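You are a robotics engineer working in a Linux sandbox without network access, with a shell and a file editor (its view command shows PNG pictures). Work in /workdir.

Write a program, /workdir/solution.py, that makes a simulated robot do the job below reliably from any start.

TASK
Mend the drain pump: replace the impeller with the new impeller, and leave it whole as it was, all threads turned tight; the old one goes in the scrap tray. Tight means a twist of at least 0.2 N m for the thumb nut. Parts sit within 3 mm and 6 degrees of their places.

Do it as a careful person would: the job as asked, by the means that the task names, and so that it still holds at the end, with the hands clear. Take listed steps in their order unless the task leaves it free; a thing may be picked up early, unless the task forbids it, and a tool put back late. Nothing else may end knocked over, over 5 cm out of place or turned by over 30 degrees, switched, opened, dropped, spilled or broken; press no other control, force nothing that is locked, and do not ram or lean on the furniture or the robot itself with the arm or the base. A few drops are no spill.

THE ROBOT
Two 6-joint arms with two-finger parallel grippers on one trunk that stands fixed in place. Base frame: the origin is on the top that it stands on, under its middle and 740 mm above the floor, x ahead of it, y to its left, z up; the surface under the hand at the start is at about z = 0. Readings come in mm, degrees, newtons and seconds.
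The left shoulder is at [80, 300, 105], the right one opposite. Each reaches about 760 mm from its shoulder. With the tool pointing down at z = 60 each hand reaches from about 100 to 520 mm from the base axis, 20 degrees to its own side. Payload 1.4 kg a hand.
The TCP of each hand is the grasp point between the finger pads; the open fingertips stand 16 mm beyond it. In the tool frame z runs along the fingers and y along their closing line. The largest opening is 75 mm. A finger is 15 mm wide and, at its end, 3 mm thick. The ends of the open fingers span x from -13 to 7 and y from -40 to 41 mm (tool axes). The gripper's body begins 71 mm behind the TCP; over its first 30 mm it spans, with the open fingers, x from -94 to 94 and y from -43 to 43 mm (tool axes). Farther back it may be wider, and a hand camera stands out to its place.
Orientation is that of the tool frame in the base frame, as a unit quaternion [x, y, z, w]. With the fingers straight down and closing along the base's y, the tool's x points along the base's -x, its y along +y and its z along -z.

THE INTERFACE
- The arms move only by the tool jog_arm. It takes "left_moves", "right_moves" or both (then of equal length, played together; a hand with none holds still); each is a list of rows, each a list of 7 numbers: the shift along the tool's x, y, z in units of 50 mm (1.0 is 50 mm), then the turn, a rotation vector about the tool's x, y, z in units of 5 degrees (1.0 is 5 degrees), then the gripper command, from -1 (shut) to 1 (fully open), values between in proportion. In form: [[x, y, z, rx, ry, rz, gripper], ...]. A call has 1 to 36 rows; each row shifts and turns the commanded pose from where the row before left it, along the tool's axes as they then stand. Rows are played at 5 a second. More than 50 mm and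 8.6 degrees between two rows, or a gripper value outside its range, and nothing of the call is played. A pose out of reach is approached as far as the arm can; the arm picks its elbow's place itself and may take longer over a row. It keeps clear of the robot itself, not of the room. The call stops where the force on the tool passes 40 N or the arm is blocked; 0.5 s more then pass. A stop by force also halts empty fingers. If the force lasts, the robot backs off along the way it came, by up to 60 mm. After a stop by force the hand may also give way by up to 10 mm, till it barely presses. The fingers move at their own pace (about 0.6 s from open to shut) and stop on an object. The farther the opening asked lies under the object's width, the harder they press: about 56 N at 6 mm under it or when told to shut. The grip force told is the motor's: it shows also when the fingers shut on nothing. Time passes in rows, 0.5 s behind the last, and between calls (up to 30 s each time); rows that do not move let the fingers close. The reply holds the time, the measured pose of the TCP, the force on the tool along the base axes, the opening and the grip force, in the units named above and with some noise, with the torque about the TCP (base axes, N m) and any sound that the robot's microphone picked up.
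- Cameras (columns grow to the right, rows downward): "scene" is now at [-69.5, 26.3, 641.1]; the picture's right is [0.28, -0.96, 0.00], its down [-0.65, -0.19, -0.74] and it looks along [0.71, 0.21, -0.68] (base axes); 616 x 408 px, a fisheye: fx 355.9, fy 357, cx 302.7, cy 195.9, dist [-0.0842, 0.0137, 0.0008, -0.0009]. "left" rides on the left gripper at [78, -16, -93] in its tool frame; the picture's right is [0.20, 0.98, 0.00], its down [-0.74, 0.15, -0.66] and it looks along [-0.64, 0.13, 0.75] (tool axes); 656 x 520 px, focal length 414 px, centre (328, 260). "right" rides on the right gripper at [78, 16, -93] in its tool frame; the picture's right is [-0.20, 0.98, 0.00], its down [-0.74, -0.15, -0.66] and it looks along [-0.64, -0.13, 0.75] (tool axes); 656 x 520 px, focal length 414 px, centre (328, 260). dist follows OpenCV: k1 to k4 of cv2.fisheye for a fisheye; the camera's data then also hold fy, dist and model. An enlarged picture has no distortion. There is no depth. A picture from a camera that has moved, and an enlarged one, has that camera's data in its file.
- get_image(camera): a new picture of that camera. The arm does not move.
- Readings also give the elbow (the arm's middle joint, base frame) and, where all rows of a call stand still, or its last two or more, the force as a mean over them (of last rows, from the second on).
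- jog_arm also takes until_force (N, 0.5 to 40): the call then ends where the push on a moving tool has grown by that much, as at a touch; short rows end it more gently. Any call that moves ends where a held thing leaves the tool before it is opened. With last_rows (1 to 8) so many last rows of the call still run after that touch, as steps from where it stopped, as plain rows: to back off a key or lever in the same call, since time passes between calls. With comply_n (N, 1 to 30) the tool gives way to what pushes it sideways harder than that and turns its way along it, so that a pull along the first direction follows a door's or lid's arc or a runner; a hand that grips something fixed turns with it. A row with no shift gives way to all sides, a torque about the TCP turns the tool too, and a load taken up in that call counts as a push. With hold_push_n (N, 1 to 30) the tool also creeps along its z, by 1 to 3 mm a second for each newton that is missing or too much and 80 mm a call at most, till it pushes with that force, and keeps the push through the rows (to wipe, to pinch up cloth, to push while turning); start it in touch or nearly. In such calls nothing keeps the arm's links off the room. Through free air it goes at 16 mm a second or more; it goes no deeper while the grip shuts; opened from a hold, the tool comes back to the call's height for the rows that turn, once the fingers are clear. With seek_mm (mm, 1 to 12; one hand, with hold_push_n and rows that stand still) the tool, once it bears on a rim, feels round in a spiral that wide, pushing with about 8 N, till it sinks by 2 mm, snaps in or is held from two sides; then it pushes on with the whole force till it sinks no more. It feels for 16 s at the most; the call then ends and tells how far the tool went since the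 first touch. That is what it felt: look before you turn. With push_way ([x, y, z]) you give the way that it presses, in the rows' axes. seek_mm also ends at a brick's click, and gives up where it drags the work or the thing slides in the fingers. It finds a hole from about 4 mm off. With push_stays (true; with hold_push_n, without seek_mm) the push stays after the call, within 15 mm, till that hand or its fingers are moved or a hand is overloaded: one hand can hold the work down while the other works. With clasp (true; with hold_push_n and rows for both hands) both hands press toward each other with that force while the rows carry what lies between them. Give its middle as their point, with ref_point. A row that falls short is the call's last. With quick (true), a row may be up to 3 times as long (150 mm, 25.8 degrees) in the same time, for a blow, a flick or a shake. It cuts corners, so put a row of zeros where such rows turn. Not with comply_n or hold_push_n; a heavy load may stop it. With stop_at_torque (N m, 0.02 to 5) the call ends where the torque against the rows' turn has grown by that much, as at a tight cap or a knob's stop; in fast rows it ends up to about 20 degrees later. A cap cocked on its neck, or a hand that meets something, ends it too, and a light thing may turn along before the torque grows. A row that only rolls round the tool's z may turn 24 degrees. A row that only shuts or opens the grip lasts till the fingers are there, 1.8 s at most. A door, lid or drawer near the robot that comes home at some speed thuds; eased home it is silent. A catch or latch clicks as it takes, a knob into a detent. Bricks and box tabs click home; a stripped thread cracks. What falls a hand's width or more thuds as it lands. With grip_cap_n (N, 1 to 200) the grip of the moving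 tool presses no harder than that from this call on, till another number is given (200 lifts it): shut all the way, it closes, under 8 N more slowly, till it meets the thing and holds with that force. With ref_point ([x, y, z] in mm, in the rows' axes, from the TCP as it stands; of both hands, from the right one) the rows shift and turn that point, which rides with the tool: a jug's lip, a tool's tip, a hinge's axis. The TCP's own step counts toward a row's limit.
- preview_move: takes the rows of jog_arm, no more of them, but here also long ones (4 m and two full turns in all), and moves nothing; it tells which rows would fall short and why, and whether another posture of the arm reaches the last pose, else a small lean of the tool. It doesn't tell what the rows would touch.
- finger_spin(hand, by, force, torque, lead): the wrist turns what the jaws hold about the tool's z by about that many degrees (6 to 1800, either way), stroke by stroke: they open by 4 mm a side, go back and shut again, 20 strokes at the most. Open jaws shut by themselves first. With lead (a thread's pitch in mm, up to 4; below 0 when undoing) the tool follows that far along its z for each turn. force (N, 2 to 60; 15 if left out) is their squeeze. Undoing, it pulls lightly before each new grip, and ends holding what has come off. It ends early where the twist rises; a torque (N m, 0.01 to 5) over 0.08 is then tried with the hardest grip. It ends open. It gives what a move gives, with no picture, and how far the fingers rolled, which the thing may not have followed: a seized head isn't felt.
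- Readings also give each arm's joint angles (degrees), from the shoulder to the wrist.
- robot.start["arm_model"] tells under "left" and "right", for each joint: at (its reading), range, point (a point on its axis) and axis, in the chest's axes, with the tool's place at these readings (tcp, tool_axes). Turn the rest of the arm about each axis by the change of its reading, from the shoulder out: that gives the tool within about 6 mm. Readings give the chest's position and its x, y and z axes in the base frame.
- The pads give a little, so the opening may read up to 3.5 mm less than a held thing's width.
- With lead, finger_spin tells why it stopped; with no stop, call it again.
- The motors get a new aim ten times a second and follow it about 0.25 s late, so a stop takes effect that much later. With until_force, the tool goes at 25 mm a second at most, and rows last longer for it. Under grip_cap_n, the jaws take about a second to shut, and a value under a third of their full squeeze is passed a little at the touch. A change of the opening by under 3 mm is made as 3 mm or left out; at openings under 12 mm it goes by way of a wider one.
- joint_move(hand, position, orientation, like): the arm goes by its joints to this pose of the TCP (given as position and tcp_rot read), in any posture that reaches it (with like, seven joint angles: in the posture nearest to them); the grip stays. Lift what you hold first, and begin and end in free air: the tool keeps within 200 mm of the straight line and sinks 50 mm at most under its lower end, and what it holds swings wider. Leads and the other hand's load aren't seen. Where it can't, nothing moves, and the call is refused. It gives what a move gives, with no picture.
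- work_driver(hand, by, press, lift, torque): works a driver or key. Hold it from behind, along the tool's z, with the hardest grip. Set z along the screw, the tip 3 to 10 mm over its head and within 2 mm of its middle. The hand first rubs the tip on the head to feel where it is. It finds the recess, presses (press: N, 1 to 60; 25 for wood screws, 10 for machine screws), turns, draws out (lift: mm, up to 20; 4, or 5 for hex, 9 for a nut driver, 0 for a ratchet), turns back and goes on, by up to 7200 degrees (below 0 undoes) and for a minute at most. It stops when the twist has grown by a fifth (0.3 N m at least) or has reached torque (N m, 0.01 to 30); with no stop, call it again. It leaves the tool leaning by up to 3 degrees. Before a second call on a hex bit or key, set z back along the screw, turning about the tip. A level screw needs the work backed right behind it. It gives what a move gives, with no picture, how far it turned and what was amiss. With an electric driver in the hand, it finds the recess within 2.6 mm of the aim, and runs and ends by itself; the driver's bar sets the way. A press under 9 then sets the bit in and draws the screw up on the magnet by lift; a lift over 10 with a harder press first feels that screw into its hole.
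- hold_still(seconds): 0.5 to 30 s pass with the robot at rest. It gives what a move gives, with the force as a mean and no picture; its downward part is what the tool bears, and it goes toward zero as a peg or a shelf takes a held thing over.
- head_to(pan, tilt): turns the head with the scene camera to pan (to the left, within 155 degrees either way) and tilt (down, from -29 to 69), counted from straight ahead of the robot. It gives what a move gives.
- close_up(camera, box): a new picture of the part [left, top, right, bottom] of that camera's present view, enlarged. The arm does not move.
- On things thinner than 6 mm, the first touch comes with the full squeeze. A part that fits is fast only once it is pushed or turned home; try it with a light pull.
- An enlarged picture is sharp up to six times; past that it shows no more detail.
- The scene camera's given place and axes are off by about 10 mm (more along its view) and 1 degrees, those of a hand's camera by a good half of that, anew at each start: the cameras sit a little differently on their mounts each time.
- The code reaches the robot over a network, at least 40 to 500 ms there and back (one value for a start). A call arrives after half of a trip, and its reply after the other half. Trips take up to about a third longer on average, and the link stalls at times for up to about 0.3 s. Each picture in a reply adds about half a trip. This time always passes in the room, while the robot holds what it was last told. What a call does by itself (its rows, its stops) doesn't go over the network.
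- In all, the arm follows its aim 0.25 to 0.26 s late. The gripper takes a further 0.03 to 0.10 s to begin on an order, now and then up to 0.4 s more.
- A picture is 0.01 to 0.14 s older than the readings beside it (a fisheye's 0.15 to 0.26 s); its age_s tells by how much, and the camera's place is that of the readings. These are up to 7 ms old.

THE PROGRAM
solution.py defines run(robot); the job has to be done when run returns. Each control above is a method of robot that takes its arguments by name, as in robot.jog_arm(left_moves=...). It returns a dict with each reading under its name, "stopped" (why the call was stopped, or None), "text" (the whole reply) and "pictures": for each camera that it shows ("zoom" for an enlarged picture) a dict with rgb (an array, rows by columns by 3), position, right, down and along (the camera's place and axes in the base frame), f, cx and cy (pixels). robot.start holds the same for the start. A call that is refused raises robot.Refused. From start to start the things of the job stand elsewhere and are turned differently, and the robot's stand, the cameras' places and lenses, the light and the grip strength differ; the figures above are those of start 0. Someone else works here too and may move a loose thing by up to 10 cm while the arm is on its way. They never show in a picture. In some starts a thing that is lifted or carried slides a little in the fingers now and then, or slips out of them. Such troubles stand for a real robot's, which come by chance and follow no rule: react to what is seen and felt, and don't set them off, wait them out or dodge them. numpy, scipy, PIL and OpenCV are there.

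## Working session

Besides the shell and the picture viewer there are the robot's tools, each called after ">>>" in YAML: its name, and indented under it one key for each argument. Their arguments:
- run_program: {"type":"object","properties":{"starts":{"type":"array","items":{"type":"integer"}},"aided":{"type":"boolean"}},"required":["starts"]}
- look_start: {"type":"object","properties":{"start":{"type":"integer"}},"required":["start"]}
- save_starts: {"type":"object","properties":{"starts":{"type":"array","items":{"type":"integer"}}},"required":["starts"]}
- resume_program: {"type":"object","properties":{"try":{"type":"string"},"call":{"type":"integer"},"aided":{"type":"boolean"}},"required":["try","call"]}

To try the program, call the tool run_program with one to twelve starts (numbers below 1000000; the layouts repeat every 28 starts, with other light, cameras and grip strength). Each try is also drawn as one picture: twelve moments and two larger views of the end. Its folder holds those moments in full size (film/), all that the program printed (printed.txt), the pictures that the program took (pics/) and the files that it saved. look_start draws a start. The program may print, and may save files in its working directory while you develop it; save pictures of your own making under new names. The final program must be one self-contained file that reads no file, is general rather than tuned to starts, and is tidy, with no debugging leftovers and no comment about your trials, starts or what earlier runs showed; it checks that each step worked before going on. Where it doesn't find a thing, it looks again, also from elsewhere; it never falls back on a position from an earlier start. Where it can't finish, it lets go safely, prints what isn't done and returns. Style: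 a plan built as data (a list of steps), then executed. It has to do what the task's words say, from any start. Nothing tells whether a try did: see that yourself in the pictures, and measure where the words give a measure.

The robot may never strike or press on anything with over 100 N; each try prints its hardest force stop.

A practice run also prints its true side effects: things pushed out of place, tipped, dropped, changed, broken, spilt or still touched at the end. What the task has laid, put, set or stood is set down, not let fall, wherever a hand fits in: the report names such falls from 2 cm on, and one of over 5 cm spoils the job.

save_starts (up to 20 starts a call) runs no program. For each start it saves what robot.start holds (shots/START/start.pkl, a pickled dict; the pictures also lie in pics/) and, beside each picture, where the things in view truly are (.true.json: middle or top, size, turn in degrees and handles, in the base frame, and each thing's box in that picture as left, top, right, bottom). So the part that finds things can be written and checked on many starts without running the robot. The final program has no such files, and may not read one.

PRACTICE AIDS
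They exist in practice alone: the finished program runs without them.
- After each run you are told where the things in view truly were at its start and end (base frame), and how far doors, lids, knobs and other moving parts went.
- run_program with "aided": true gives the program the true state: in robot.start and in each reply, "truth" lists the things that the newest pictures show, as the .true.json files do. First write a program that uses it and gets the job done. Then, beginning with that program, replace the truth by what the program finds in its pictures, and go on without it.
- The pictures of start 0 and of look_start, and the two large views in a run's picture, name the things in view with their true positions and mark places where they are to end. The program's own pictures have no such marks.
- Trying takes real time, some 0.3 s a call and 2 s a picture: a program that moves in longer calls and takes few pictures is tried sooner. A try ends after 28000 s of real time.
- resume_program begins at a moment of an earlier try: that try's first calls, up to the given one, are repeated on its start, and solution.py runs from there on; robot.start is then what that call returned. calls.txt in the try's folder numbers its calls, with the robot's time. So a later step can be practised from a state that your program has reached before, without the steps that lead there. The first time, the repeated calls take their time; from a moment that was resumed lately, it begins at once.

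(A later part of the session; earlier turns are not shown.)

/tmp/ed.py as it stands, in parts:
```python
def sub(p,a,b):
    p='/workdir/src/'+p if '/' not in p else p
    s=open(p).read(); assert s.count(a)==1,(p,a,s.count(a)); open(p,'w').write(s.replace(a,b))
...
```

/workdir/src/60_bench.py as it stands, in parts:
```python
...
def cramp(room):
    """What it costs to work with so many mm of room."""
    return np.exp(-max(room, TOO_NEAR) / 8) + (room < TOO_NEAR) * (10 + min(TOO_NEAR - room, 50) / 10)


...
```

```bash
cd /workdir && cat src/60_bench.py src/70_scout.py
```

```text
# ------------------------------------------------- the bench, and ways over it

OVER_TABLE, OVER_PUMP = 55, STUD_TOP + 12
TILTS = -25, -15, -5, 5, 10, 15, 20, 25, 30, 35
TILT_ENDS = -33, 41  # beyond these the hand meets the table
TOO_NEAR, WELL_CLEAR = 4, 20
LEAFLET_DOUBT = 12


def cramp(room):
    """What it costs to work with so many mm of room."""
    return np.exp(-max(room, TOO_NEAR) / 8) + (room < TOO_NEAR) * (10 + min(TOO_NEAR - room, 50) / 10)


def cheapest_grasp(thing, options):
    """The best of the options, each led by its cost. With none, a thing on the table has to be looked for anew."""
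    if options:
        return min(options, key=lambda option: option[0])[1:]
    if not thing.on:
        thing.refute()
    raise Trouble(f'no hand can get at the {thing.name}')


class Bench:
    """What is known of the arms and the things, and the planning that goes by it."""

    def __init__(self, robot):
        self.robot, self.things = robot, the_things()
        self.arms = [Arm(robot, side) for side in SIDE]
        self.pump, self.head_error = self.things['pump'], np.eye(4)
        self.setbacks, self.chance = 0, np.random.default_rng(0)
        self.table_end = max(arm.pose[0, 3] for arm in self.arms)
        for part in self.things.values():
            if part.seat and part.name != 'new impeller':
                part.put(part.seat.pose, self.pump)

    def other(self, arm):
        return self.arms[arm is self.arms[0]]

    def carried(self, carrier):
        return [thing for thing in self.things.values() if thing.on is carrier]

    def whole(self, thing, without=None):
        """A thing's shape with the parts that sit on it."""
        return sum((moved(part.shape, part.at) for part in self.carried(thing) if part is not without), thing.shape)

    def solids(self, without=None):
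        return [solid for thing in self.carried(None) if thing.at is not None and thing is not without
                for solid in moved(self.whole(thing, without), thing.at)]

    def whim(self):
        """A random cost, so that a choice that led to a setback isn't simply made again."""
        return .3 * self.setbacks * self.chance.random()

    def clearance(self, arm, opening, solids, floor, other_q, load=()):
        """A function of an arm's readings: how far it is from the robot and from the solids that top a floor."""
        leaflet = self.things['leaflet']
        if leaflet.at is not None:
            solids = solids + moved(grown(LEAFLET[:1], LEAFLET_DOUBT), leaflet.at)
        hand = np.vstack([hand_balls(arm.side, round(opening)), *(thing.balls() for thing in load)])
        robot = Obstacles(STAND + arm_solids(self.other(arm).side, other_q))
        room = Obstacles([rod('table', 2000, -200, -100), *(s for s in solids if bounds([s])[2, 1] > floor)])

        def clear(q):
            balls, joints = arm_balls(arm.side, q, hand)
            own = Obstacles([strut(*joints[:2], 47)]).gaps(balls[:len(hand)])
            true_balls = arm_balls(arm.side, q + arm.offsets, hand)[0]
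            return min(own.min() + TOO_NEAR, robot.gaps(balls).min() + TOO_NEAR, room.gaps(true_balls).min())
        return clear

    def way_clearance(self, arm, other_q):
        solids = [rod('table', 2000, -100, 35), *self.solids()]
        if self.pump.at is not None:
            solids += moved([block('studs', both(STUD + 8), both(28), (0, STUD_TOP))], self.pump.at)
        return self.clearance(arm, max(arm.opening, arm.width), solids, 34, other_q, self.carried(arm))

    def resting(self, arm):
        """Readings that put an arm out of the way."""
        clear = self.way_clearance(arm, self.other(arm).q)
        swings = SIDE[arm.side] * np.array([30, 45, 15, 60, 0])
        options = [inverse(arm.side, pointing_down(arm_root(arm.side) + rz(a) @ [190, 0, 45], a, 10)) for a in swings]
        return max(options, key=lambda q: min(clear(q), 1.5 * WELL_CLEAR))

    def over_pump(self, place):
        return (abs(act(inv(self.pump.at), place[:3, 3])[:2]) < [75, 50]).all()

    def lift(self, place):
        """How far a thing has to rise from a place before it can travel."""
        return (OVER_PUMP if self.over_pump(place) else OVER_TABLE) - place[2, 3]

    def room_at(self, arm, thing, place, heights=None):
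        """A function of the tool's pose on a thing: the room for coming down to it at this place."""
        floor = place[2, 3] + max(thing.grasp.tips + 1, 6.5)
        clear = self.clearance(arm, thing.grasp.opening, self.solids(thing), floor, self.resting(self.other(arm)))

        def room(tool):
            path = [arm.joints(shift(z=z) @ place @ tool) for z in heights or np.linspace(0, self.lift(place), 3)]
            free = min([4 * (min(map(joint_room, path)) - 2.5),
                        *(abs(q - end).max() / 2 - 4 for q in path for end in arm.dead_ends)])
            return free if free < 0 else min(free, *map(clear, path))
        return room

    def choose_grasp(self, thing, goal, spins):
        """The arm and the tool's pose that best take a thing and, if it can be done, also bring it to its goal."""
        options = []
        for arm in self.arms:
            here, there = self.room_at(arm, thing, thing.pose), spins and self.room_at(arm, thing, goal)
            far = sum(norm((T[:3, 3] - arm_root(arm.side))[:2]) ** 2 for T in (thing.pose, goal)) / 1e6
            for tilt in TILTS:
                arriving = lru_cache(None)(lambda yaw: cramp(there(thing.tool(yaw, tilt))))
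                for yaw in thing.grasp.turns:
                    tool = thing.tool(yaw, tilt)
                    room = here(tool)
                    if room > TOO_NEAR / 2:
                        cost = 2 * cramp(room) + min((arriving((yaw + spin) % 360) for spin in spins), default=0)
                        roll = arm.joints(thing.pose @ tool)[5]
                        options.append((cost + far + ((tilt - 12) / 45) ** 2 + (roll / 400) ** 2 + self.whim(), arm, tool))
        return cheapest_grasp(thing, options)

    def choose_righting(self, thing):
        """How to take a fallen thing: the arm, the tool's pose, the fingers' skew, and how far it can be turned back.

        Fingers that close askew to the axis of its fall can only bring it into the open.
        """
        options, tilts = [], np.linspace(*TILT_ENDS, 5)
        for arm in self.arms:
            here = self.room_at(arm, thing, thing.pose)
            for skew, (yaw, end), tilt in product(range(0, 180, 18), zip((180, 0), TILT_ENDS), tilts):
                tool, square = thing.tool(yaw + skew, tilt), skew == 0 or thing.tipped == 180
                room, turn = here(tool), square * min(thing.tipped, abs(end - tilt))
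                if room > TOO_NEAR / 2:
                    cost = 2 * cramp(room) - turn / 15 - square + (skew % 90 > 0) / 3 + (tilt / 100) ** 2
                    options.append((cost + self.whim(), arm, tool, skew, turn))
        return cheapest_grasp(thing, options)

    def choose_spin(self, thing, goal, spins):
        """The room for bringing a held thing to its goal, and the goal's best turn for that."""
        room, arm = self.room_at(thing.on, thing, goal), thing.on
        options = [(room(frame(rz(spin)) @ inv(thing.at)), goal @ frame(rz(spin))) for spin in spins]
        return min(options, key=lambda o: cramp(o[0]) + (arm.joints(o[1] @ inv(thing.at))[5] / 400) ** 2 + self.whim())

    def choose_spot(self, thing, near, arms):
        """A free place on the table for a held thing, not far from a point, and handy for these arms."""
        spots = np.array(list(product(np.arange(110, self.table_end - 25, 20), range(-390, 391, 20), [8], [thing.radius])))
        free = Obstacles(self.solids(thing) + STAND).gaps(spots)
        reaches = np.array([norm(spots[:, :2] - arm_root(arm.side)[:2], 1) for arm in arms])
        costs = norm(spots[:, :2] - near[:2], 1) + 6 * np.maximum((140 if thing.tipped else 60) - free, 0)
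        costs += 3 * np.maximum(abs(reaches - 280) - 80, 0).sum(0) + 1000 * (free < 10)
        options = []
        for i in np.argsort(costs)[:150:3]:
            room, place = self.choose_spin(thing, standing(spots[i]), range(0, 360, 30))
            options.append((costs[i] / 200 + cramp(room), place))
            if room > WELL_CLEAR:
                break
        return min(options, key=lambda option: option[0])[1]

    def choose_strokes(self, nut):
        """The arm and tilt with the widest range of headings for turning a nut; that range, and a heading to come with."""
        options, seat = [], self.pump.at @ nut.seat.pose
        for arm, tilt in product(self.arms, (5, 10, 15)):
            turning, coming = self.room_at(arm, nut, seat, [2]), self.room_at(arm, nut, seat)
            way = act(inv(seat), arm_root(arm.side))
            yaws = np.degrees(np.arctan2(-way[1], -way[0])) + np.arange(-105, 106, 7.5)
            good = np.array([turning(nut.tool(yaw, tilt)) > 8 + 3 * (self.setbacks % 3) for yaw in yaws])
            run = max(np.split(yaws, np.flatnonzero(np.diff(good)) + 1)[int(not good[0])::2], key=len, default=[0])
            room, entry = max((coming(nut.tool(yaw, tilt)), yaw) for yaw in run[::2])
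            if run[-1] - run[0] >= 45 and room > TOO_NEAR:
                merit = run[-1] - run[0] - 2 * abs(tilt - 10) - norm(way[:2]) / 5
                options.append((merit, arm, tilt, run[0], run[-1], entry))
        if not options:
            raise Trouble(f'no hand can turn the {nut.name}')
        return max(options, key=lambda option: option[0])[1:]

    def choose_lookout(self, arm, point):
        """Readings at which an arm's camera looks at a point from a safe distance, or None."""
        clear = self.way_clearance(arm, self.resting(self.other(arm)))
        poses = [pointing_down([*point[:2], z] - rz(yaw) @ [far, 0, 0], yaw, tilt)
                 for yaw in range(0, 360, 15) for far, tilt in ((150, 10), (210, 10), (210, 25)) for z in (140, 170)]
        options = [q for q in map(arm.joints, poses) if joint_room(q) > 4 and abs(q[0]) < 100]
        best = max(options, key=lambda q: min(clear(q), 50) - abs(q - arm.q).max() / 10, default=None)
        return best if best is not None and clear(best) > WELL_CLEAR else None

    def route(self, arm, goal):
        """The corners of an arm's way to a goal, well clear of everything once it is away from both ends."""
        clear, start = self.way_clearance(arm, self.other(arm).q), arm.q
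        ends = [(q, clear(q) - 2) for q in (start, goal)]

        def free(a, b):
            steps = joint_steps(a, b, 2)
            return all(clear(q) >= min(WELL_CLEAR, *(room + abs(q - end).max() / 2 for end, room in ends))
                       for q in steps[::5] + steps)

        def length(vias):
            return sum(norm((b - a) * [2, 2, 2, 1, 1, .5]) for a, b in zip([start, *vias], [*vias, goal]))

        if free(start, goal):
            return [goal]
        vias = [start + (goal - start) * self.chance.choice([0, .5, 1]) + self.chance.normal(0, size, 6) * [1, 1, 1, 1, .2, 1]
                for size in np.linspace(4, 30, 200 * (1 + self.setbacks))]
        vias = sorted((q for q in vias if joint_room(q) > 3 and clear(q) > WELL_CLEAR), key=lambda q: length([q]))
        firsts, lasts = [], []
        for q in vias:
            leaves, arrives = free(start, q), free(q, goal)
            if leaves and arrives:
                return [q, goal]
            firsts += [q] * leaves
            lasts += [q] * arrives
        for a, b in sorted(product(firsts, lasts), key=length)[:300]:
            if free(a, b):
                return [a, b, goal]
        raise Trouble(f'the {arm.side} arm has no clear way')


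# --------------------------------------------------------- moving and seeing

HEAD_VIEWS = (0, 60), (55, 55), (-55, 55), (0, 38), (125, 64), (-125, 64)


class Scout(Bench):
    """Moves the arms over the bench, and keeps track of the things on it."""

    def way(self, arm, goal):
        """Readings, one for each row, that take an arm to a goal; it goes slower with a load."""
        corners, pace = [arm.q, *self.route(arm, goal)], 3 if self.carried(arm) else 5
        return [q for a, b in zip(corners, corners[1:]) for q in joint_steps(a, b, pace)]

    def swing(self, arm, goal):
        arm.follow(self.way(arm, goal))

    def rest(self, arm):
        goal = self.resting(arm)
        if abs(goal - arm.q).max() > 5:
            self.swing(arm, goal)

    def travel(self, arm, aim):
        """Bring a tool to the pose that aim() gives, with a last look before it gets over the pump."""
        self.rest(self.other(arm))
        way = np.array(self.way(arm, arm.joints(aim())))
        far = [i for i, q in enumerate(way) if norm((forward(arm.side, q + arm.offsets) - aim())[:3, 3]) > 50]
        if far and self.over_pump(aim()):
            arm.follow(way[:far[-1] + 1])
            self.gauge(arm, 50)
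            way = way[far[-1] + 1:] + arm.joints(aim()) - way[-1]
        arm.follow(way)
        arm.resume_command()

    def hover(self, arm, thing, tool):
        """Bring open fingers over a thing."""
        arm.opening = thing.grasp.opening
        self.travel(arm, lambda: shift(z=self.lift(thing.pose)) @ thing.pose @ tool)

    def head_views(self):
        for pan, tilt in HEAD_VIEWS:
            self.robot.head_to(pan=pan, tilt=tilt)
            view = View(self.robot, 'scene')
            view.camera = self.head_error @ view.camera
            yield view

    def hand_views(self, points):
        for point in points:
            for arm in sorted(self.arms, key=lambda arm: norm(arm_root(arm.side) - point)):
                arm.opening = arm.opening if self.carried(arm) else OPEN
                q = self.choose_lookout(arm, point)
                if q is not None:
                    self.rest(self.other(arm))
                    self.swing(arm, q)
                    yield View(self.robot, arm.side, arm.pose @ arm.eye)

    def all_views(self, near):
        if near is not None:
            arm = min(self.arms, key=lambda arm: norm((arm.pose - near)[:3, 3]))
            yield View(self.robot, arm.side, arm.pose @ arm.eye)
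            yield from self.hand_views([near[:3, 3]])
        for arm in self.arms:
            self.rest(arm)
        yield from self.head_views()
        yield from self.hand_views([act(self.pump.at, (x, y, 0)) for x, y in ((0, 100), (0, -100), (130, 0), (-130, 0))])
        yield from self.hand_views([np.array([x, y, 0]) for x, y in product((150, 350), (-400, -200, 200, 400))])

    def search(self, things, views, easing=0):
        """Look for things whose place isn't known till each shows well; each view eases what that takes."""
        scores, enough = {thing: FOUND for thing in things if thing.at is None}, SURELY_FOUND
        while min(scores.values(), default=1) <= enough and (view := next(views, None)):
            arms = [solid for arm in self.arms if arm.side != view.name for solid in arm_solids(arm.side, arm.q)]
            robot = [MAST, *grown(arms, -14)]
            for thing, score in scores.items():
                if score <= enough:
                    scores[thing] = self.search_view(thing, view, self.solids(thing) + robot, score)
            enough = max(enough - easing, FOUND)

    def search_view(self, thing, view, known, best):
        """Place a thing where it shows best in a view, if that beats the best score so far. Returns the new best."""
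        tipped = thing.tipped
        for spot in view.spots(thing.cue, known)[:4]:
            data = view.close_up(spot, thing.radius + 40 + thing.cue.radius)
            for angle in thing.tips:
                thing.tip(angle)
                score, place = view.examine(data, thing, self.whole(thing), spot, known)
                refuted = view.name == 'scene' and any(norm((place - T)[:3, 3]) < 15 for T in thing.not_at)
                if score > best and not refuted:
                    best, tipped = score, angle
                    thing.put(place)
            if best > SURELY_FOUND:
                break
        thing.tip(tipped)
        return best

    def find(self, thing):
        """Make sure that a thing's place is known."""
        if thing.at is None and thing.last_seen is not None and self.over_pump(thing.last_seen):
            self.search_seat(thing)
        self.search([thing], self.all_views(thing.last_seen), .04)
        if thing.at is None:
            raise Trouble(f'the {thing.name} is nowhere to be seen')

    def search_seat(self, part):
        """See whether a part that got away over the pump sits on it."""
        part.put(shift(z=part.seat.stays / 2) @ part.seat.pose, self.pump)
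        try:
            arm, tool = self.choose_grasp(part, part.pose, ())
            self.hover(arm, part, tool)
            if not self.check_seat(arm, arm.look(), part, 50):
                part.put(None)
        except (Trouble, self.robot.Refused):
            part.put(None)
            raise

    def others(self, picture, *shown):
        return [(thing.shape, inv(picture.camera) @ thing.pose)
                for thing in self.things.values() if thing.at is not None and thing not in shown]

    def see(self, arm, picture, thing, wide, slack=0, without=None):
        """Sight a thing on the table with its parts; it may be so many pixels or mm from its place."""
        parts = [part for part in self.carried(thing) if part is not without]
        fit, thing.at = arm.sight(picture, self.whole(thing, without), thing.at, self.others(picture, thing, *parts),
                                  wide, spread(slack, slack, 0, 0, 0, slack / 3))
        return fit.score > SEEN

    def faces_back(self, picture, thing):
        """Tells whether a housing's spout shows on the side opposite to where it is expected."""
        poses = [inv(picture.camera) @ thing.pose @ frame(rz(turn)) for turn in (0, 180)]
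        ahead, back = (picture.support(picture.edges([thing.spout], T, [(thing.shape, T)])) for T in poses)
        return back > ahead + 52

    def measure(self, picture, thing, cov, loose_cov, turns):
        """The score and the pose of a thing in the frame of what carries it. It may have shifted or turned."""
        others, expected = self.others(picture, thing), inv(picture.camera) @ thing.pose
        fit = partial(picture.fit, partial(picture.edges, thing.shape, others=others), expected)
        best = fit(cov)
        for enough, *search in (SURELY_FOUND, 40, (.96, 1, 1.04), turns), (SEEN, 70):
            if best.score < enough:
                shifted = fit(loose_cov, *search)
                best = shifted if shifted.score > best.score + .05 else best
        return best.score, inv(thing.on.pose) @ picture.camera @ best.pose

    def measure_grip(self, thing, picture):
        """Measure how a held thing sits in the fingers, where it may roll and pivot. Tells whether it shows there."""
        pivots = Rotation.from_rotvec(np.outer(range(-12, 13, 4), thing.at[1, :3]), degrees=True).as_matrix()
        turns = [pivot @ rz(roll) for pivot in pivots for roll in range(-28, 29, 4) if abs(roll) <= thing.period / 2]
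        score, at = self.measure(picture, thing, spread(2, 2, 2, 1, 1, 1), spread(4, 4, 4, 3, 3, 3), turns)
        if score > SEEN:
            thing.at = at
        return score > SEEN

    def check_grip(self, thing, picture):
        if not thing.on.holds(thing) or not self.measure_grip(thing, picture):
            raise Trouble(f'the {thing.name} is not in the fingers as it should be')

    def gauge(self, arm, wide=30):
        """Sight the pump, and measure what the arm holds in the same picture. Tells whether the pump was seen."""
        picture = arm.look()
        seen = self.see(arm, picture, self.pump, wide)
        for thing in self.carried(arm):
            self.check_grip(thing, picture)
        return seen

    def check_seat(self, arm, picture, part, wide):
        """Measure how a part sits on the pump: an impeller's heading, or else the height. Tells whether it is there."""
        if not self.see(arm, picture, self.pump, wide, without=part):
            raise Trouble('the pump is not seen')
        turns = map(rz, range(-30, 30, 10) if part.seat.pressed else [0])
        score, at = self.measure(picture, part, spread(.8, .8, 2, .3, .3, 3), spread(1, 1, 6, 1, 1, 4), turns)
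        if score > SEEN and part.seat.pressed:
            part.at = frame(rz(heading(at)), part.at[:3, 3])
        elif score > SEEN:
            rise = at[2, 3] - part.seat.pose[2, 3]
            part.at = shift(z=max(rise, 0) if part.seat.stays or rise > HOME else 0) @ part.seat.pose
        return score > SEEN

    def sight_again(self, arm, thing, wide=30, slack=0):
        """Sight a thing on the table or a part on the pump; if it's gone, forget its place."""
        picture = arm.look(thing.cue.lens)
        if thing.on is self.pump:
            there = self.check_seat(arm, picture, thing, wide)
        else:
            there = self.see(arm, picture, thing, wide, slack)
        if not there:
            thing.refute()
            raise Trouble(f'the {thing.name} is not where it was')
        if thing.spout and not thing.on and self.faces_back(picture, thing):
            thing.at = thing.at @ frame(rz(180))
            raise Trouble(f'the {thing.name} faces the other way')
```

```bash
cd /workdir && cat src/75_skills.py src/80_plan.py; cat dev/full.py; cat dev/drop.py
```

```text
# ------------------------------------------------------------------ the work

TIGHT = .38  # N m; the task's measure, with a margin for what the motors can feel


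class Strokes:
    """An arm's turns round a nut, between a first and a last heading; toward the last one undoes it."""

    def __init__(self, nut, arm, tilt, first, last):
        self.nut, self.arm, self.tilt, self.first, self.last = nut, arm, tilt, first, last
        self.most = int(10 * 360 / (last - first))

    def turn(self, to, rise=0, **options):
        """Turn the tool to a heading. Returns False if a torque stopped it."""
        arm, nut, middle = self.arm, self.nut, (self.first + self.last) / 2
        now = middle + wrap(heading(inv(nut.pose) @ arm.pose) - 180 - middle)
        yaws = np.linspace(now, to, int(abs(to - now) / 22) + 2)[1:]
        path = [arm.joints(shift(z=rise) @ nut.pose @ nut.tool(yaw, self.tilt)) for yaw in yaws]
        return arm.follow(path, quick=True, **options)

    def twists(self, start, end):
        """Tighten from one heading to another in small steps, and read the twist after each."""
        for yaw in np.arange(start - 7.5, end, -7.5):
            self.turn(yaw)
            yield self.arm.moment[2]


class Mechanic(Scout):
    """The steps of the job. Each goes on from whatever state it finds, and raises Trouble if it didn't work."""

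    def look_round(self, *things):
        self.search(things, self.head_views())
        if self.pump.at is None:
            for arm in self.arms:
                self.rest(arm)
            raise Trouble('the pump is nowhere to be seen')

    def get_bearings(self):
        """Measure each hand's camera and, by the pump, the errors of each arm and of the head."""
        for arm in self.arms:
            arm.resume_command()
            self.rest(arm)
        arms = sorted(self.arms, key=lambda arm: norm(arm_root(arm.side) - self.pump.at[:3, 3]))
        for arm in arms:
            if arm.eye is arm.mount:
                arm.find_eye()
            lookout, before = self.choose_lookout(arm, self.pump.at[:3, 3]), self.pump.at
            if lookout is not None:
                self.rest(self.other(arm))
                self.swing(arm, lookout)
                if arm.eye is arm.mount and not arm.find_eye():
                    raise Trouble(f'the {arm.side} camera does not show its fingers well')
                if not self.see(arm, arm.look(), self.pump, 110, 25 if arm is arms[0] else 5):
                    raise Trouble('the pump is not where it seemed to be')
            error = self.pump.at @ inv(before)
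            self.head_error = error @ self.head_error
            for thing in self.carried(None):
                if thing.at is not None and thing is not self.pump:
                    thing.put(error @ thing.at)

    def come_down(self, arm, thing, tool):
        """Bring open fingers round a thing, sighting it on the way."""
        def at(height):
            return shift(z=height) @ thing.pose @ tool

        self.hover(arm, thing, tool)
        self.sight_again(arm, thing, 60, 12)
        if self.room_at(arm, thing, thing.pose)(tool) < 0:
            raise Trouble(f'the {thing.name} has to be taken another way')
        above, top = thing.box[2, 1] - thing.grasp.tips + 6, self.lift(thing.pose)
        if top > above + 12 or arm.miss(at(top))[1] > 3:
            arm.line(at(min(above, top)))
            self.sight_again(arm, thing, slack=1)
        arm.line(at(0), 8)
        self.sight_again(arm, thing, slack=1)
        if arm.pose[2, 3] > at(7)[2, 3]:
            raise Trouble(f'the fingers do not get round the {thing.name}')
        arm.nudge(at(0), 1.2)

    def take(self, thing, goal=None, spins=()):
        """Get hold of a thing, if possible so that it can be brought to a goal."""
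        self.stand_up(thing)
        if thing.on not in self.arms:
            self.pick_up(thing, *self.choose_grasp(thing, thing.pose if goal is None else goal, spins))

    def stand_up(self, thing):
        """Find a thing and, if it has fallen over, turn it back as far at a time as the table lets a hand tilt."""
        for _ in range(5):
            self.find(thing)
            if not thing.tipped:
                return
            if not thing.on:
                arm, tool, skew, turn = self.choose_righting(thing)
                self.pick_up(thing, arm, tool)
                if turn:
                    thing.at = thing.at @ frame(rz(skew))
                    thing.tip(thing.tipped - turn)
            self.park(thing, thing.pose)
        raise Trouble(f'the {thing.name} does not stay upright')

    def pick_up(self, thing, arm, tool):
        self.come_down(arm, thing, tool)
        arm.grip(thing)
        tool = arm.pose
        if not arm.pull(thing.grasp.pull):
            raise Trouble(f'the {thing.name} does not come off')
        self.lift_off(arm, thing, tool)

    def lift_off(self, arm, thing, tool):
        """Lift a thing that was gripped with the tool at this pose, and has come free."""
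        place = thing.pose
        thing.put(inv(tool) @ place, arm)
        arm.line(shift(z=self.lift(place)) @ tool, 8)
        self.check_grip(thing, arm.look())

    def carry(self, thing, place):
        """Bring a held thing over a place."""
        self.travel(thing.on, lambda: shift(z=self.lift(place)) @ place @ inv(thing.at))

    def let_go(self, thing, place, on=None):
        arm = thing.on
        arm.relax()
        arm.fingers(thing.grasp.opening)
        thing.put(inv(on.pose) @ place if on else place, on)
        arm.line(shift(z=self.lift(place)) @ arm.pose, 12)

    def set_down(self, thing, place):
        """Stand a held thing on a place under it."""
        arm = thing.on
        self.measure_grip(thing, arm.look())
        if not arm.holds(thing) or abs(arm.lower(place @ inv(thing.at))) > 12:
            raise Trouble(f'the {thing.name} does not come down as it should')
        self.let_go(thing, standing(thing.pose[:2, 3], heading(thing.pose), place[2, 3]))
        if thing.tipped:
            thing.lose()
        else:
            self.sight_again(arm, thing, slack=3)

    def park(self, thing, near, for_both=False):
        place = self.choose_spot(thing, near[:3, 3], self.arms if for_both else [thing.on])
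        self.carry(thing, place)
        self.set_down(thing, place)

    def fetch(self, thing, goal, spins):
        """Bring a thing over a goal, by way of the table if no one grasp will do. Returns the goal as it is turned."""
        for again in range(3):
            self.take(thing, goal, spins)
            room, place = self.choose_spin(thing, goal, spins)
            if room > TOO_NEAR:
                self.carry(thing, place)
                return place
            self.park(thing, goal, for_both=again > 0)
        raise Trouble(f'no hand can bring the {thing.name} to its place')

    def set_aside(self, part):
        self.find(part)
        if part.on:
            self.take(part)
            self.park(part, self.pump.at)

    def scrap(self, part, tray):
        self.find(tray)
        self.find(part)
        if part.on or (abs(act(inv(tray.at), part.at[:3, 3])[:2]) > tray.box[:2, 1]).any():
            self.fetch(part, tray.at @ shift(z=TRAY_FLOOR), ALL_ROUND)
            self.sight_again(part.on, tray, 60, 12)
            self.set_down(part, standing(tray.at[:2, 3], heading(part.pose), TRAY_FLOOR))

    def line_up(self, part, place):
        """Bring a held part to a place on the pump, the last bit straight down."""
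        arm = part.on
        for height in 14, 5:
            if height == 5 or part.pose[2, 3] > place[2, 3] + height + 4:
                arm.line(shift(z=height) @ place @ inv(part.at), 8)
                self.gauge(arm)
        for _ in range(4):
            over = arm.raised(place @ inv(part.at), 5)
            if lean(part.pose) > 2.5:
                arm.line(over)
            elif arm.miss(over)[1] < .7:
                break
            arm.nudge(over, .45)
            self.gauge(arm)
        arm.line(arm.raised(arm.pose, place[2, 3] - part.pose[2, 3] - 3))

    def slip_on(self, part, seat):
        """Lower a held part over the studs or the shaft."""
        arm, meets, stays = part.on, part.seat.meets, part.seat.stays
        if not self.gauge(arm, 40):
            raise Trouble('the pump is not seen')
        error = np.zeros(3)
        for aside in (0, 0), (0, 0), (0, 0), (1.3, 0), (-1.3, 0), (0, 1.3), (0, -1.3):
            place = shift(*error) @ seat @ shift(*aside)
            if part.pose[2, 3] > seat[2, 3] + meets - 10:
                self.line_up(part, place @ shift(z=meets))
            arm.lower(place @ shift(z=stays) @ inv(part.at), beyond=8)
            self.gauge(arm)
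            rise = part.pose[2, 3] - seat[2, 3]
            if rise - error[2] < stays + NEARLY_HOME:
                return
            if abs(rise - meets) < 5:
                # It stands on the rim, whose height is known: so far is the camera's distance off.
                ray = (part.pose - arm.pose @ arm.eye)[:3, 3]
                error = ray * (rise - meets) / ray[2] * [.7, .7, 1]
        raise Trouble(f'the {part.name} does not go on')

    def press_home(self, part):
        arm, tool = part.on, part.on.pose
        with suppress(Trouble):
            for force in range(10, 53, 6):
                if 'snap' not in arm.heard:
                    arm.press(tool, force)
        if 'snap' not in arm.heard:
            raise Trouble(f'the {part.name} does not snap home')

    def fit(self, part):
        """Put a part on the pump; a nut is left loose on its stud."""
        self.find(part)
        if not part.in_place:
            seat = self.fetch(part, self.pump.at @ part.seat.pose, range(0, 360, part.period))
            arm, arm.heard = part.on, ''
            self.slip_on(part, seat)
            if part.seat.pressed:
                self.press_home(part)
            self.let_go(part, seat @ shift(z=0 if part.seat.pressed else part.seat.stays), self.pump)
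            self.sight_again(arm, part)
            if not part.in_place:
                raise Trouble(f'the {part.name} sits too high')

    def reach_nut(self, nut):
        """Bring open fingers round a nut on its stud."""
        arm, tilt, first, last, entry = self.choose_strokes(nut)
        self.come_down(arm, nut, nut.tool(entry, tilt))
        return Strokes(nut, arm, tilt, first, last)

    def regrip(self, strokes, yaw):
        """Open, turn back to a heading and measure the nut."""
        strokes.arm.opening = strokes.nut.grasp.opening
        strokes.turn(yaw, wait=3)
        self.sight_again(strokes.arm, strokes.nut)
        strokes.arm.nudge(strokes.nut.pose @ strokes.nut.tool(yaw, strokes.tilt), 2)
        strokes.arm.grip(strokes.nut)

    def leave_nut(self, strokes):
        strokes.nut.put(strokes.nut.seat.pose, self.pump)
        self.withdraw(strokes.arm)

    def unscrew(self, nut):
        self.find(nut)
        if nut.on is self.pump:
            strokes = self.reach_nut(nut)
            arm = strokes.arm
            for _ in range(strokes.most):
                self.regrip(strokes, strokes.first)
                strokes.turn(strokes.last, 1)
                tool = arm.pose
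                if nut.rise > nut.seat.stays - 2.2 and arm.holds(nut) and arm.pull(9):
                    return self.lift_off(arm, nut, tool)
            raise Trouble(f'the {nut.name} does not come off')

    def run_down(self, nut):
        self.fit(nut)
        strokes = self.reach_nut(nut)
        for _ in range(strokes.most):
            self.regrip(strokes, strokes.last)
            if not strokes.turn(strokes.first, -2, stop_at_torque=.35) and nut.rise < HOME:
                return self.leave_nut(strokes)
        raise Trouble(f'the {nut.name} does not run down its stud')

    def tighten(self, nut):
        strokes = self.reach_nut(nut)
        strokes.turn(strokes.last)
        idle = np.median(list(strokes.twists(strokes.last, strokes.last - 40)))
        for _ in range(4):
            self.regrip(strokes, strokes.last)
            felt = []
            for twist_felt in strokes.twists(strokes.last, strokes.first):
                felt.append(twist_felt - idle)
                if len(felt) > 2 and np.mean(felt[-3:]) > TIGHT and nut.rise < HOME:
                    return self.leave_nut(strokes)
        raise Trouble(f'the {nut.name} does not get tight')

    def withdraw(self, arm):
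        """Let go of anything that isn't carried, and rise clear of the work."""
        def rise():
            return self.lift(load[0].pose if load else arm.pose @ shift(z=22)) if self.pump.at is not None else 0

        load = self.carried(arm)
        if not load and arm.opening < arm.width - 2:
            arm.relax()
            arm.fingers(min(arm.width + 17, OPEN))
        if rise() > 3:
            arm.line(shift(z=rise()) @ arm.pose, 10)
            if rise() > 10:
                raise Trouble(f'the {arm.side} hand is caught')

    def recover(self):
        """After trouble: give up what was dropped or is stuck, get the hands clear, set down what sits badly."""
        for arm in self.arms:
            for thing in self.carried(arm):
                if not arm.holds(thing) or self.lift(thing.pose) > 8 and not arm.pull(40):
                    thing.lose()
            self.withdraw(arm)
            for thing in self.carried(arm):
                if not self.measure_grip(thing, arm.look()):
                    self.park(thing, thing.pose)

    def clear_hands(self):
        for arm in self.arms:
            for thing in self.carried(arm):
                self.park(thing, thing.pose)
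        for arm in self.arms:
            self.rest(arm)


# ------------------------------------------------------------------ the plan

PLAN = [
    (Mechanic.look_round, 'pump', 'scrap tray', 'leaflet', 'new impeller'),
    (Mechanic.get_bearings,),
    (Mechanic.find, 'scrap tray'),
    (Mechanic.find, 'new impeller'),
    (Mechanic.unscrew, 'first thumb nut'),
    (Mechanic.set_aside, 'first thumb nut'),
    (Mechanic.unscrew, 'second thumb nut'),
    (Mechanic.set_aside, 'second thumb nut'),
    (Mechanic.set_aside, 'lint chamber'),
    (Mechanic.set_aside, 'volute'),
    (Mechanic.scrap, 'old impeller', 'scrap tray'),
    (Mechanic.fit, 'new impeller'),
    (Mechanic.fit, 'volute'),
    (Mechanic.fit, 'lint chamber'),
    (Mechanic.run_down, 'first thumb nut'),
    (Mechanic.run_down, 'second thumb nut'),
    (Mechanic.tighten, 'second thumb nut'),
    (Mechanic.tighten, 'first thumb nut'),
    (Mechanic.clear_hands,)]
TRIES = 12


def in_words(step):
    action, *names = step
    return f"{action.__name__.replace('_', ' ')} {', '.join(names)}".strip()


def attempt(mechanic, step):
    """Do a step, with fresh tries after trouble. Tells whether it worked."""
    action, *names = step
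    for arm in mechanic.arms:
        arm.dead_ends.clear()
    for setbacks in range(TRIES):
        mechanic.setbacks = setbacks
        try:
            if setbacks:
                mechanic.recover()
            action(mechanic, *(mechanic.things[name] for name in names))
            return True
        except (Trouble, mechanic.robot.Refused) as trouble:
            print(f'{in_words(step)}: {trouble}')
    return False


def run(robot):
    mechanic = Mechanic(robot)
    for done, step in enumerate(PLAN):
        if not attempt(mechanic, step):
            attempt(mechanic, (Mechanic.recover,))
            attempt(mechanic, PLAN[-1])
            print('Not done:', '; '.join(map(in_words, PLAN[done:-1])))
            return
    print('The pump has its new impeller and is closed tight; the old one is in the scrap tray.')

# development harness
_attempt,_run=attempt,run
def state(m): return dict(arms=[{a:b for a,b in x.__dict__.items() if a!='robot'} for x in m.arms],things={n:dict(at=t.at,on=None if t.on is None else getattr(t.on,'side',None) or t.on.name,last_seen=t.last_seen,not_at=t.not_at,tipped=t.tipped) for n,t in m.things.items()},head_error=m.head_error,table_end=m.table_end,n=Rec.n)
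def restore(robot,path):
    d=pickle.load(open(path,'rb')); m=Mechanic.__new__(Mechanic); m.robot=robot; m.things=the_things(); m.pump=m.things['pump']; m.head_error=d['head_error']; m.table_end=d['table_end']; m.arms=[]; m.setbacks=0; m.chance=np.random.default_rng(0); m.head_error=m.head_error if m.head_error.ndim==2 else shift(*m.head_error)
    for a in d['arms']: x=Arm.__new__(Arm); x.play=np.zeros(6); x.dead_ends=[]; x.__dict__.update(a); x.robot=robot; m.arms.append(x)
    for n,t in d['things'].items():
        m.things[n].tip(t.get('tipped',0)); m.things[n].__dict__.update(t); m.things[n].on={None:None,'left':m.arms[0],'right':m.arms[1],**m.things}[t['on']]
    Rec.n=d['n']; return m
_print=print
def print(*a,**k):
    _print(*a,**k)
    if not k: _print('!!',*a,file=LOGF,flush=True)
def attempt(m,step):
    i=PLAN.index(step) if step in PLAN else 99; keep(f'step{i}',**state(m)); log(f'==== STEP {i} {in_words(step)} at call {Rec.n} t{m.robot.last["t"]} wall {time.time()-T0:.0f}')
    ok=_attempt(m,step)
    log('   BELIEF',[(n[:9],t.pose[:3,3].round(1).tolist(),round(heading(t.pose))) for n,t in m.things.items() if t.at is not None]); log('   offsets',[a.offsets for a in m.arms])
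    if m.robot.truth: tell(m.robot,'')
    return ok
def traced(cls,*names):
    for name in names:
        def wrapit(f,name):
            def g(s,*a,**k):
                log('  >',name,*[getattr(x,'name',None) or getattr(x,'side','') for x in a]); r=f(s,*a,**k)
                if name in('gauge','check_grip') :
                    for t in s.things.values():
                        if t.on in s.arms and t.seat is not None and name=='gauge': log('    miss',untwist(inv(s.pump.at@t.seat.pose)@t.pose))
                elif name=='check_seat': log('  < seat',r,round(a[2].rise,2),[(t['centre'],t['yaw']) for t in s.robot.truth or [] if t['name'][-3:]==a[2].name[-3:] and t['centre'][2]>50])
                elif isinstance(r,(float,bool,tuple)): log('  <',name,[getattr(x,'side',x) if not isinstance(x,np.ndarray) else (x[:3,3].round(0),round(heading(x))) for x in r] if isinstance(r,tuple) else r)
                return r
            g.__name__=name; return g
        setattr(cls,name,wrapit(getattr(cls,name),name))
traced(Mechanic,'come_down','lift_off','carry','let_go','set_down','line_up','slip_on','press_home','withdraw','recover','gauge','check_seat','choose_grasp','choose_spin','choose_strokes','search_view','choose_righting','stand_up')
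_follow=Arm.follow
def _fo(s,path,*a,**k):
    q0=s.q.copy(); r=_follow(s,path,*a,**k)
    with open('follow.pkl','ab') as F: pickle.dump(dict(n=Rec.n,side=s.side,q0=q0,path=path,q=s.q,cmd=inverse(s.side,s.command),opening=s.opening,width=s.width,opts=k,who=sys._getframe(1).f_code.co_name),F)
    return r
Arm.follow=_fo
_sight=Arm.sight
def _si(s,picture,shape,place,*a,**k):
    o=s.offsets.copy(); fit,p=_sight(s,picture,shape,place,*a,**k)
    with open('sight.pkl','ab') as F: pickle.dump(dict(n=Rec.n,side=s.side,q=s.q,before=o,offsets=s.offsets,fit=tuple(fit),place=p,eye=s.eye,solids=len(shape),width=s.width,opening=s.opening),F)
    return fit,p
Arm.sight=_si
T0=time.time()
RESUME=None; UNTIL=99
def run(robot):
    r=Rec(robot)
    if RESUME is None and UNTIL==99: return _run(r)
    m=restore(r,RESUME) if RESUME else Mechanic(r); k=int(RESUME.split('step')[-1][:-4]) if RESUME else 0
    for step in PLAN[k:UNTIL]:
        if not attempt(m,step): print('GAVE UP'); return
    keep(f'step{UNTIL}',**state(m)); log('END at call',Rec.n)

def drop(m,t):
    m.take(t); arm=t.on; rng=np.random.default_rng(Rec.n)
    place=m.choose_spot(t,m.pump.at[:3,3]+rng.normal(0,120,3),m.arms); m.carry(t,place)
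    for _ in range(60):
        T=pointing_down([*(place[:2,3]+rng.normal(0,15,2)),rng.uniform(60,150)],heading(arm.pose)-180+rng.uniform(-40,40),rng.uniform(-10,40))@frame(rx(rng.uniform(-50,50)))
        q=arm.joints(T)
        if joint_room(q)>4 and m.way_clearance(arm,m.other(arm).q)(q)>20: m.swing(arm,q); break
    arm.fingers(50); t.lose(); m.robot.hold_still(seconds=1); m.withdraw(arm)
def run(robot):
    r=Rec(robot); m=Mechanic(r)
    for step in PLAN[:6]:
        if not attempt(m,step): print('GAVE UP'); return
    def tr():
        r.head_to(pan=0,tilt=60); r.get_image(camera='scene')
        return [(x['centre'],x['tilt']) for x in r.truth if x['name']==name.replace('first ','') and x['centre'][2]<60]
    for name in ['first thumb nut','first thumb nut','new impeller']*2:
        if time.time()-T0>3000: return
        if not attempt(m,(drop,name)): return
        if not attempt(m,(Mechanic.find,name)): print(tr()); return
        t=m.things[name]
        print(name,'seen tipped',t.tipped,t.pose[:2,3].round(),'truth',tr())
        if t.tipped:
            ok=attempt(m,(Mechanic.stand_up,name)); print('   stood up',ok,'truth',tr())
            if not ok: return
```

```bash
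cd /workdir && cp -r src /tmp/src_036 && PYTHONPATH=dev python - <<'E'
from ed import *
sub('src/60_bench.py','options.append((costs[i] / 200 + cramp(room), place))','options.append((costs[i] / 200 + 3 * cramp(room), place))')
E
./mk.sh; awk 'length>120{print FILENAME": "FNR": "length}' src/*.py
```

```text
src/20_shapes.py: 127: 122
src/30_vision.py: 74: 122
src/50_things.py: 171: 130
src/60_bench.py: 117: 123
src/60_bench.py: 144: 123
src/60_bench.py: 158: 123
src/60_bench.py: 198: 126
src/70_scout.py: 64: 121
```

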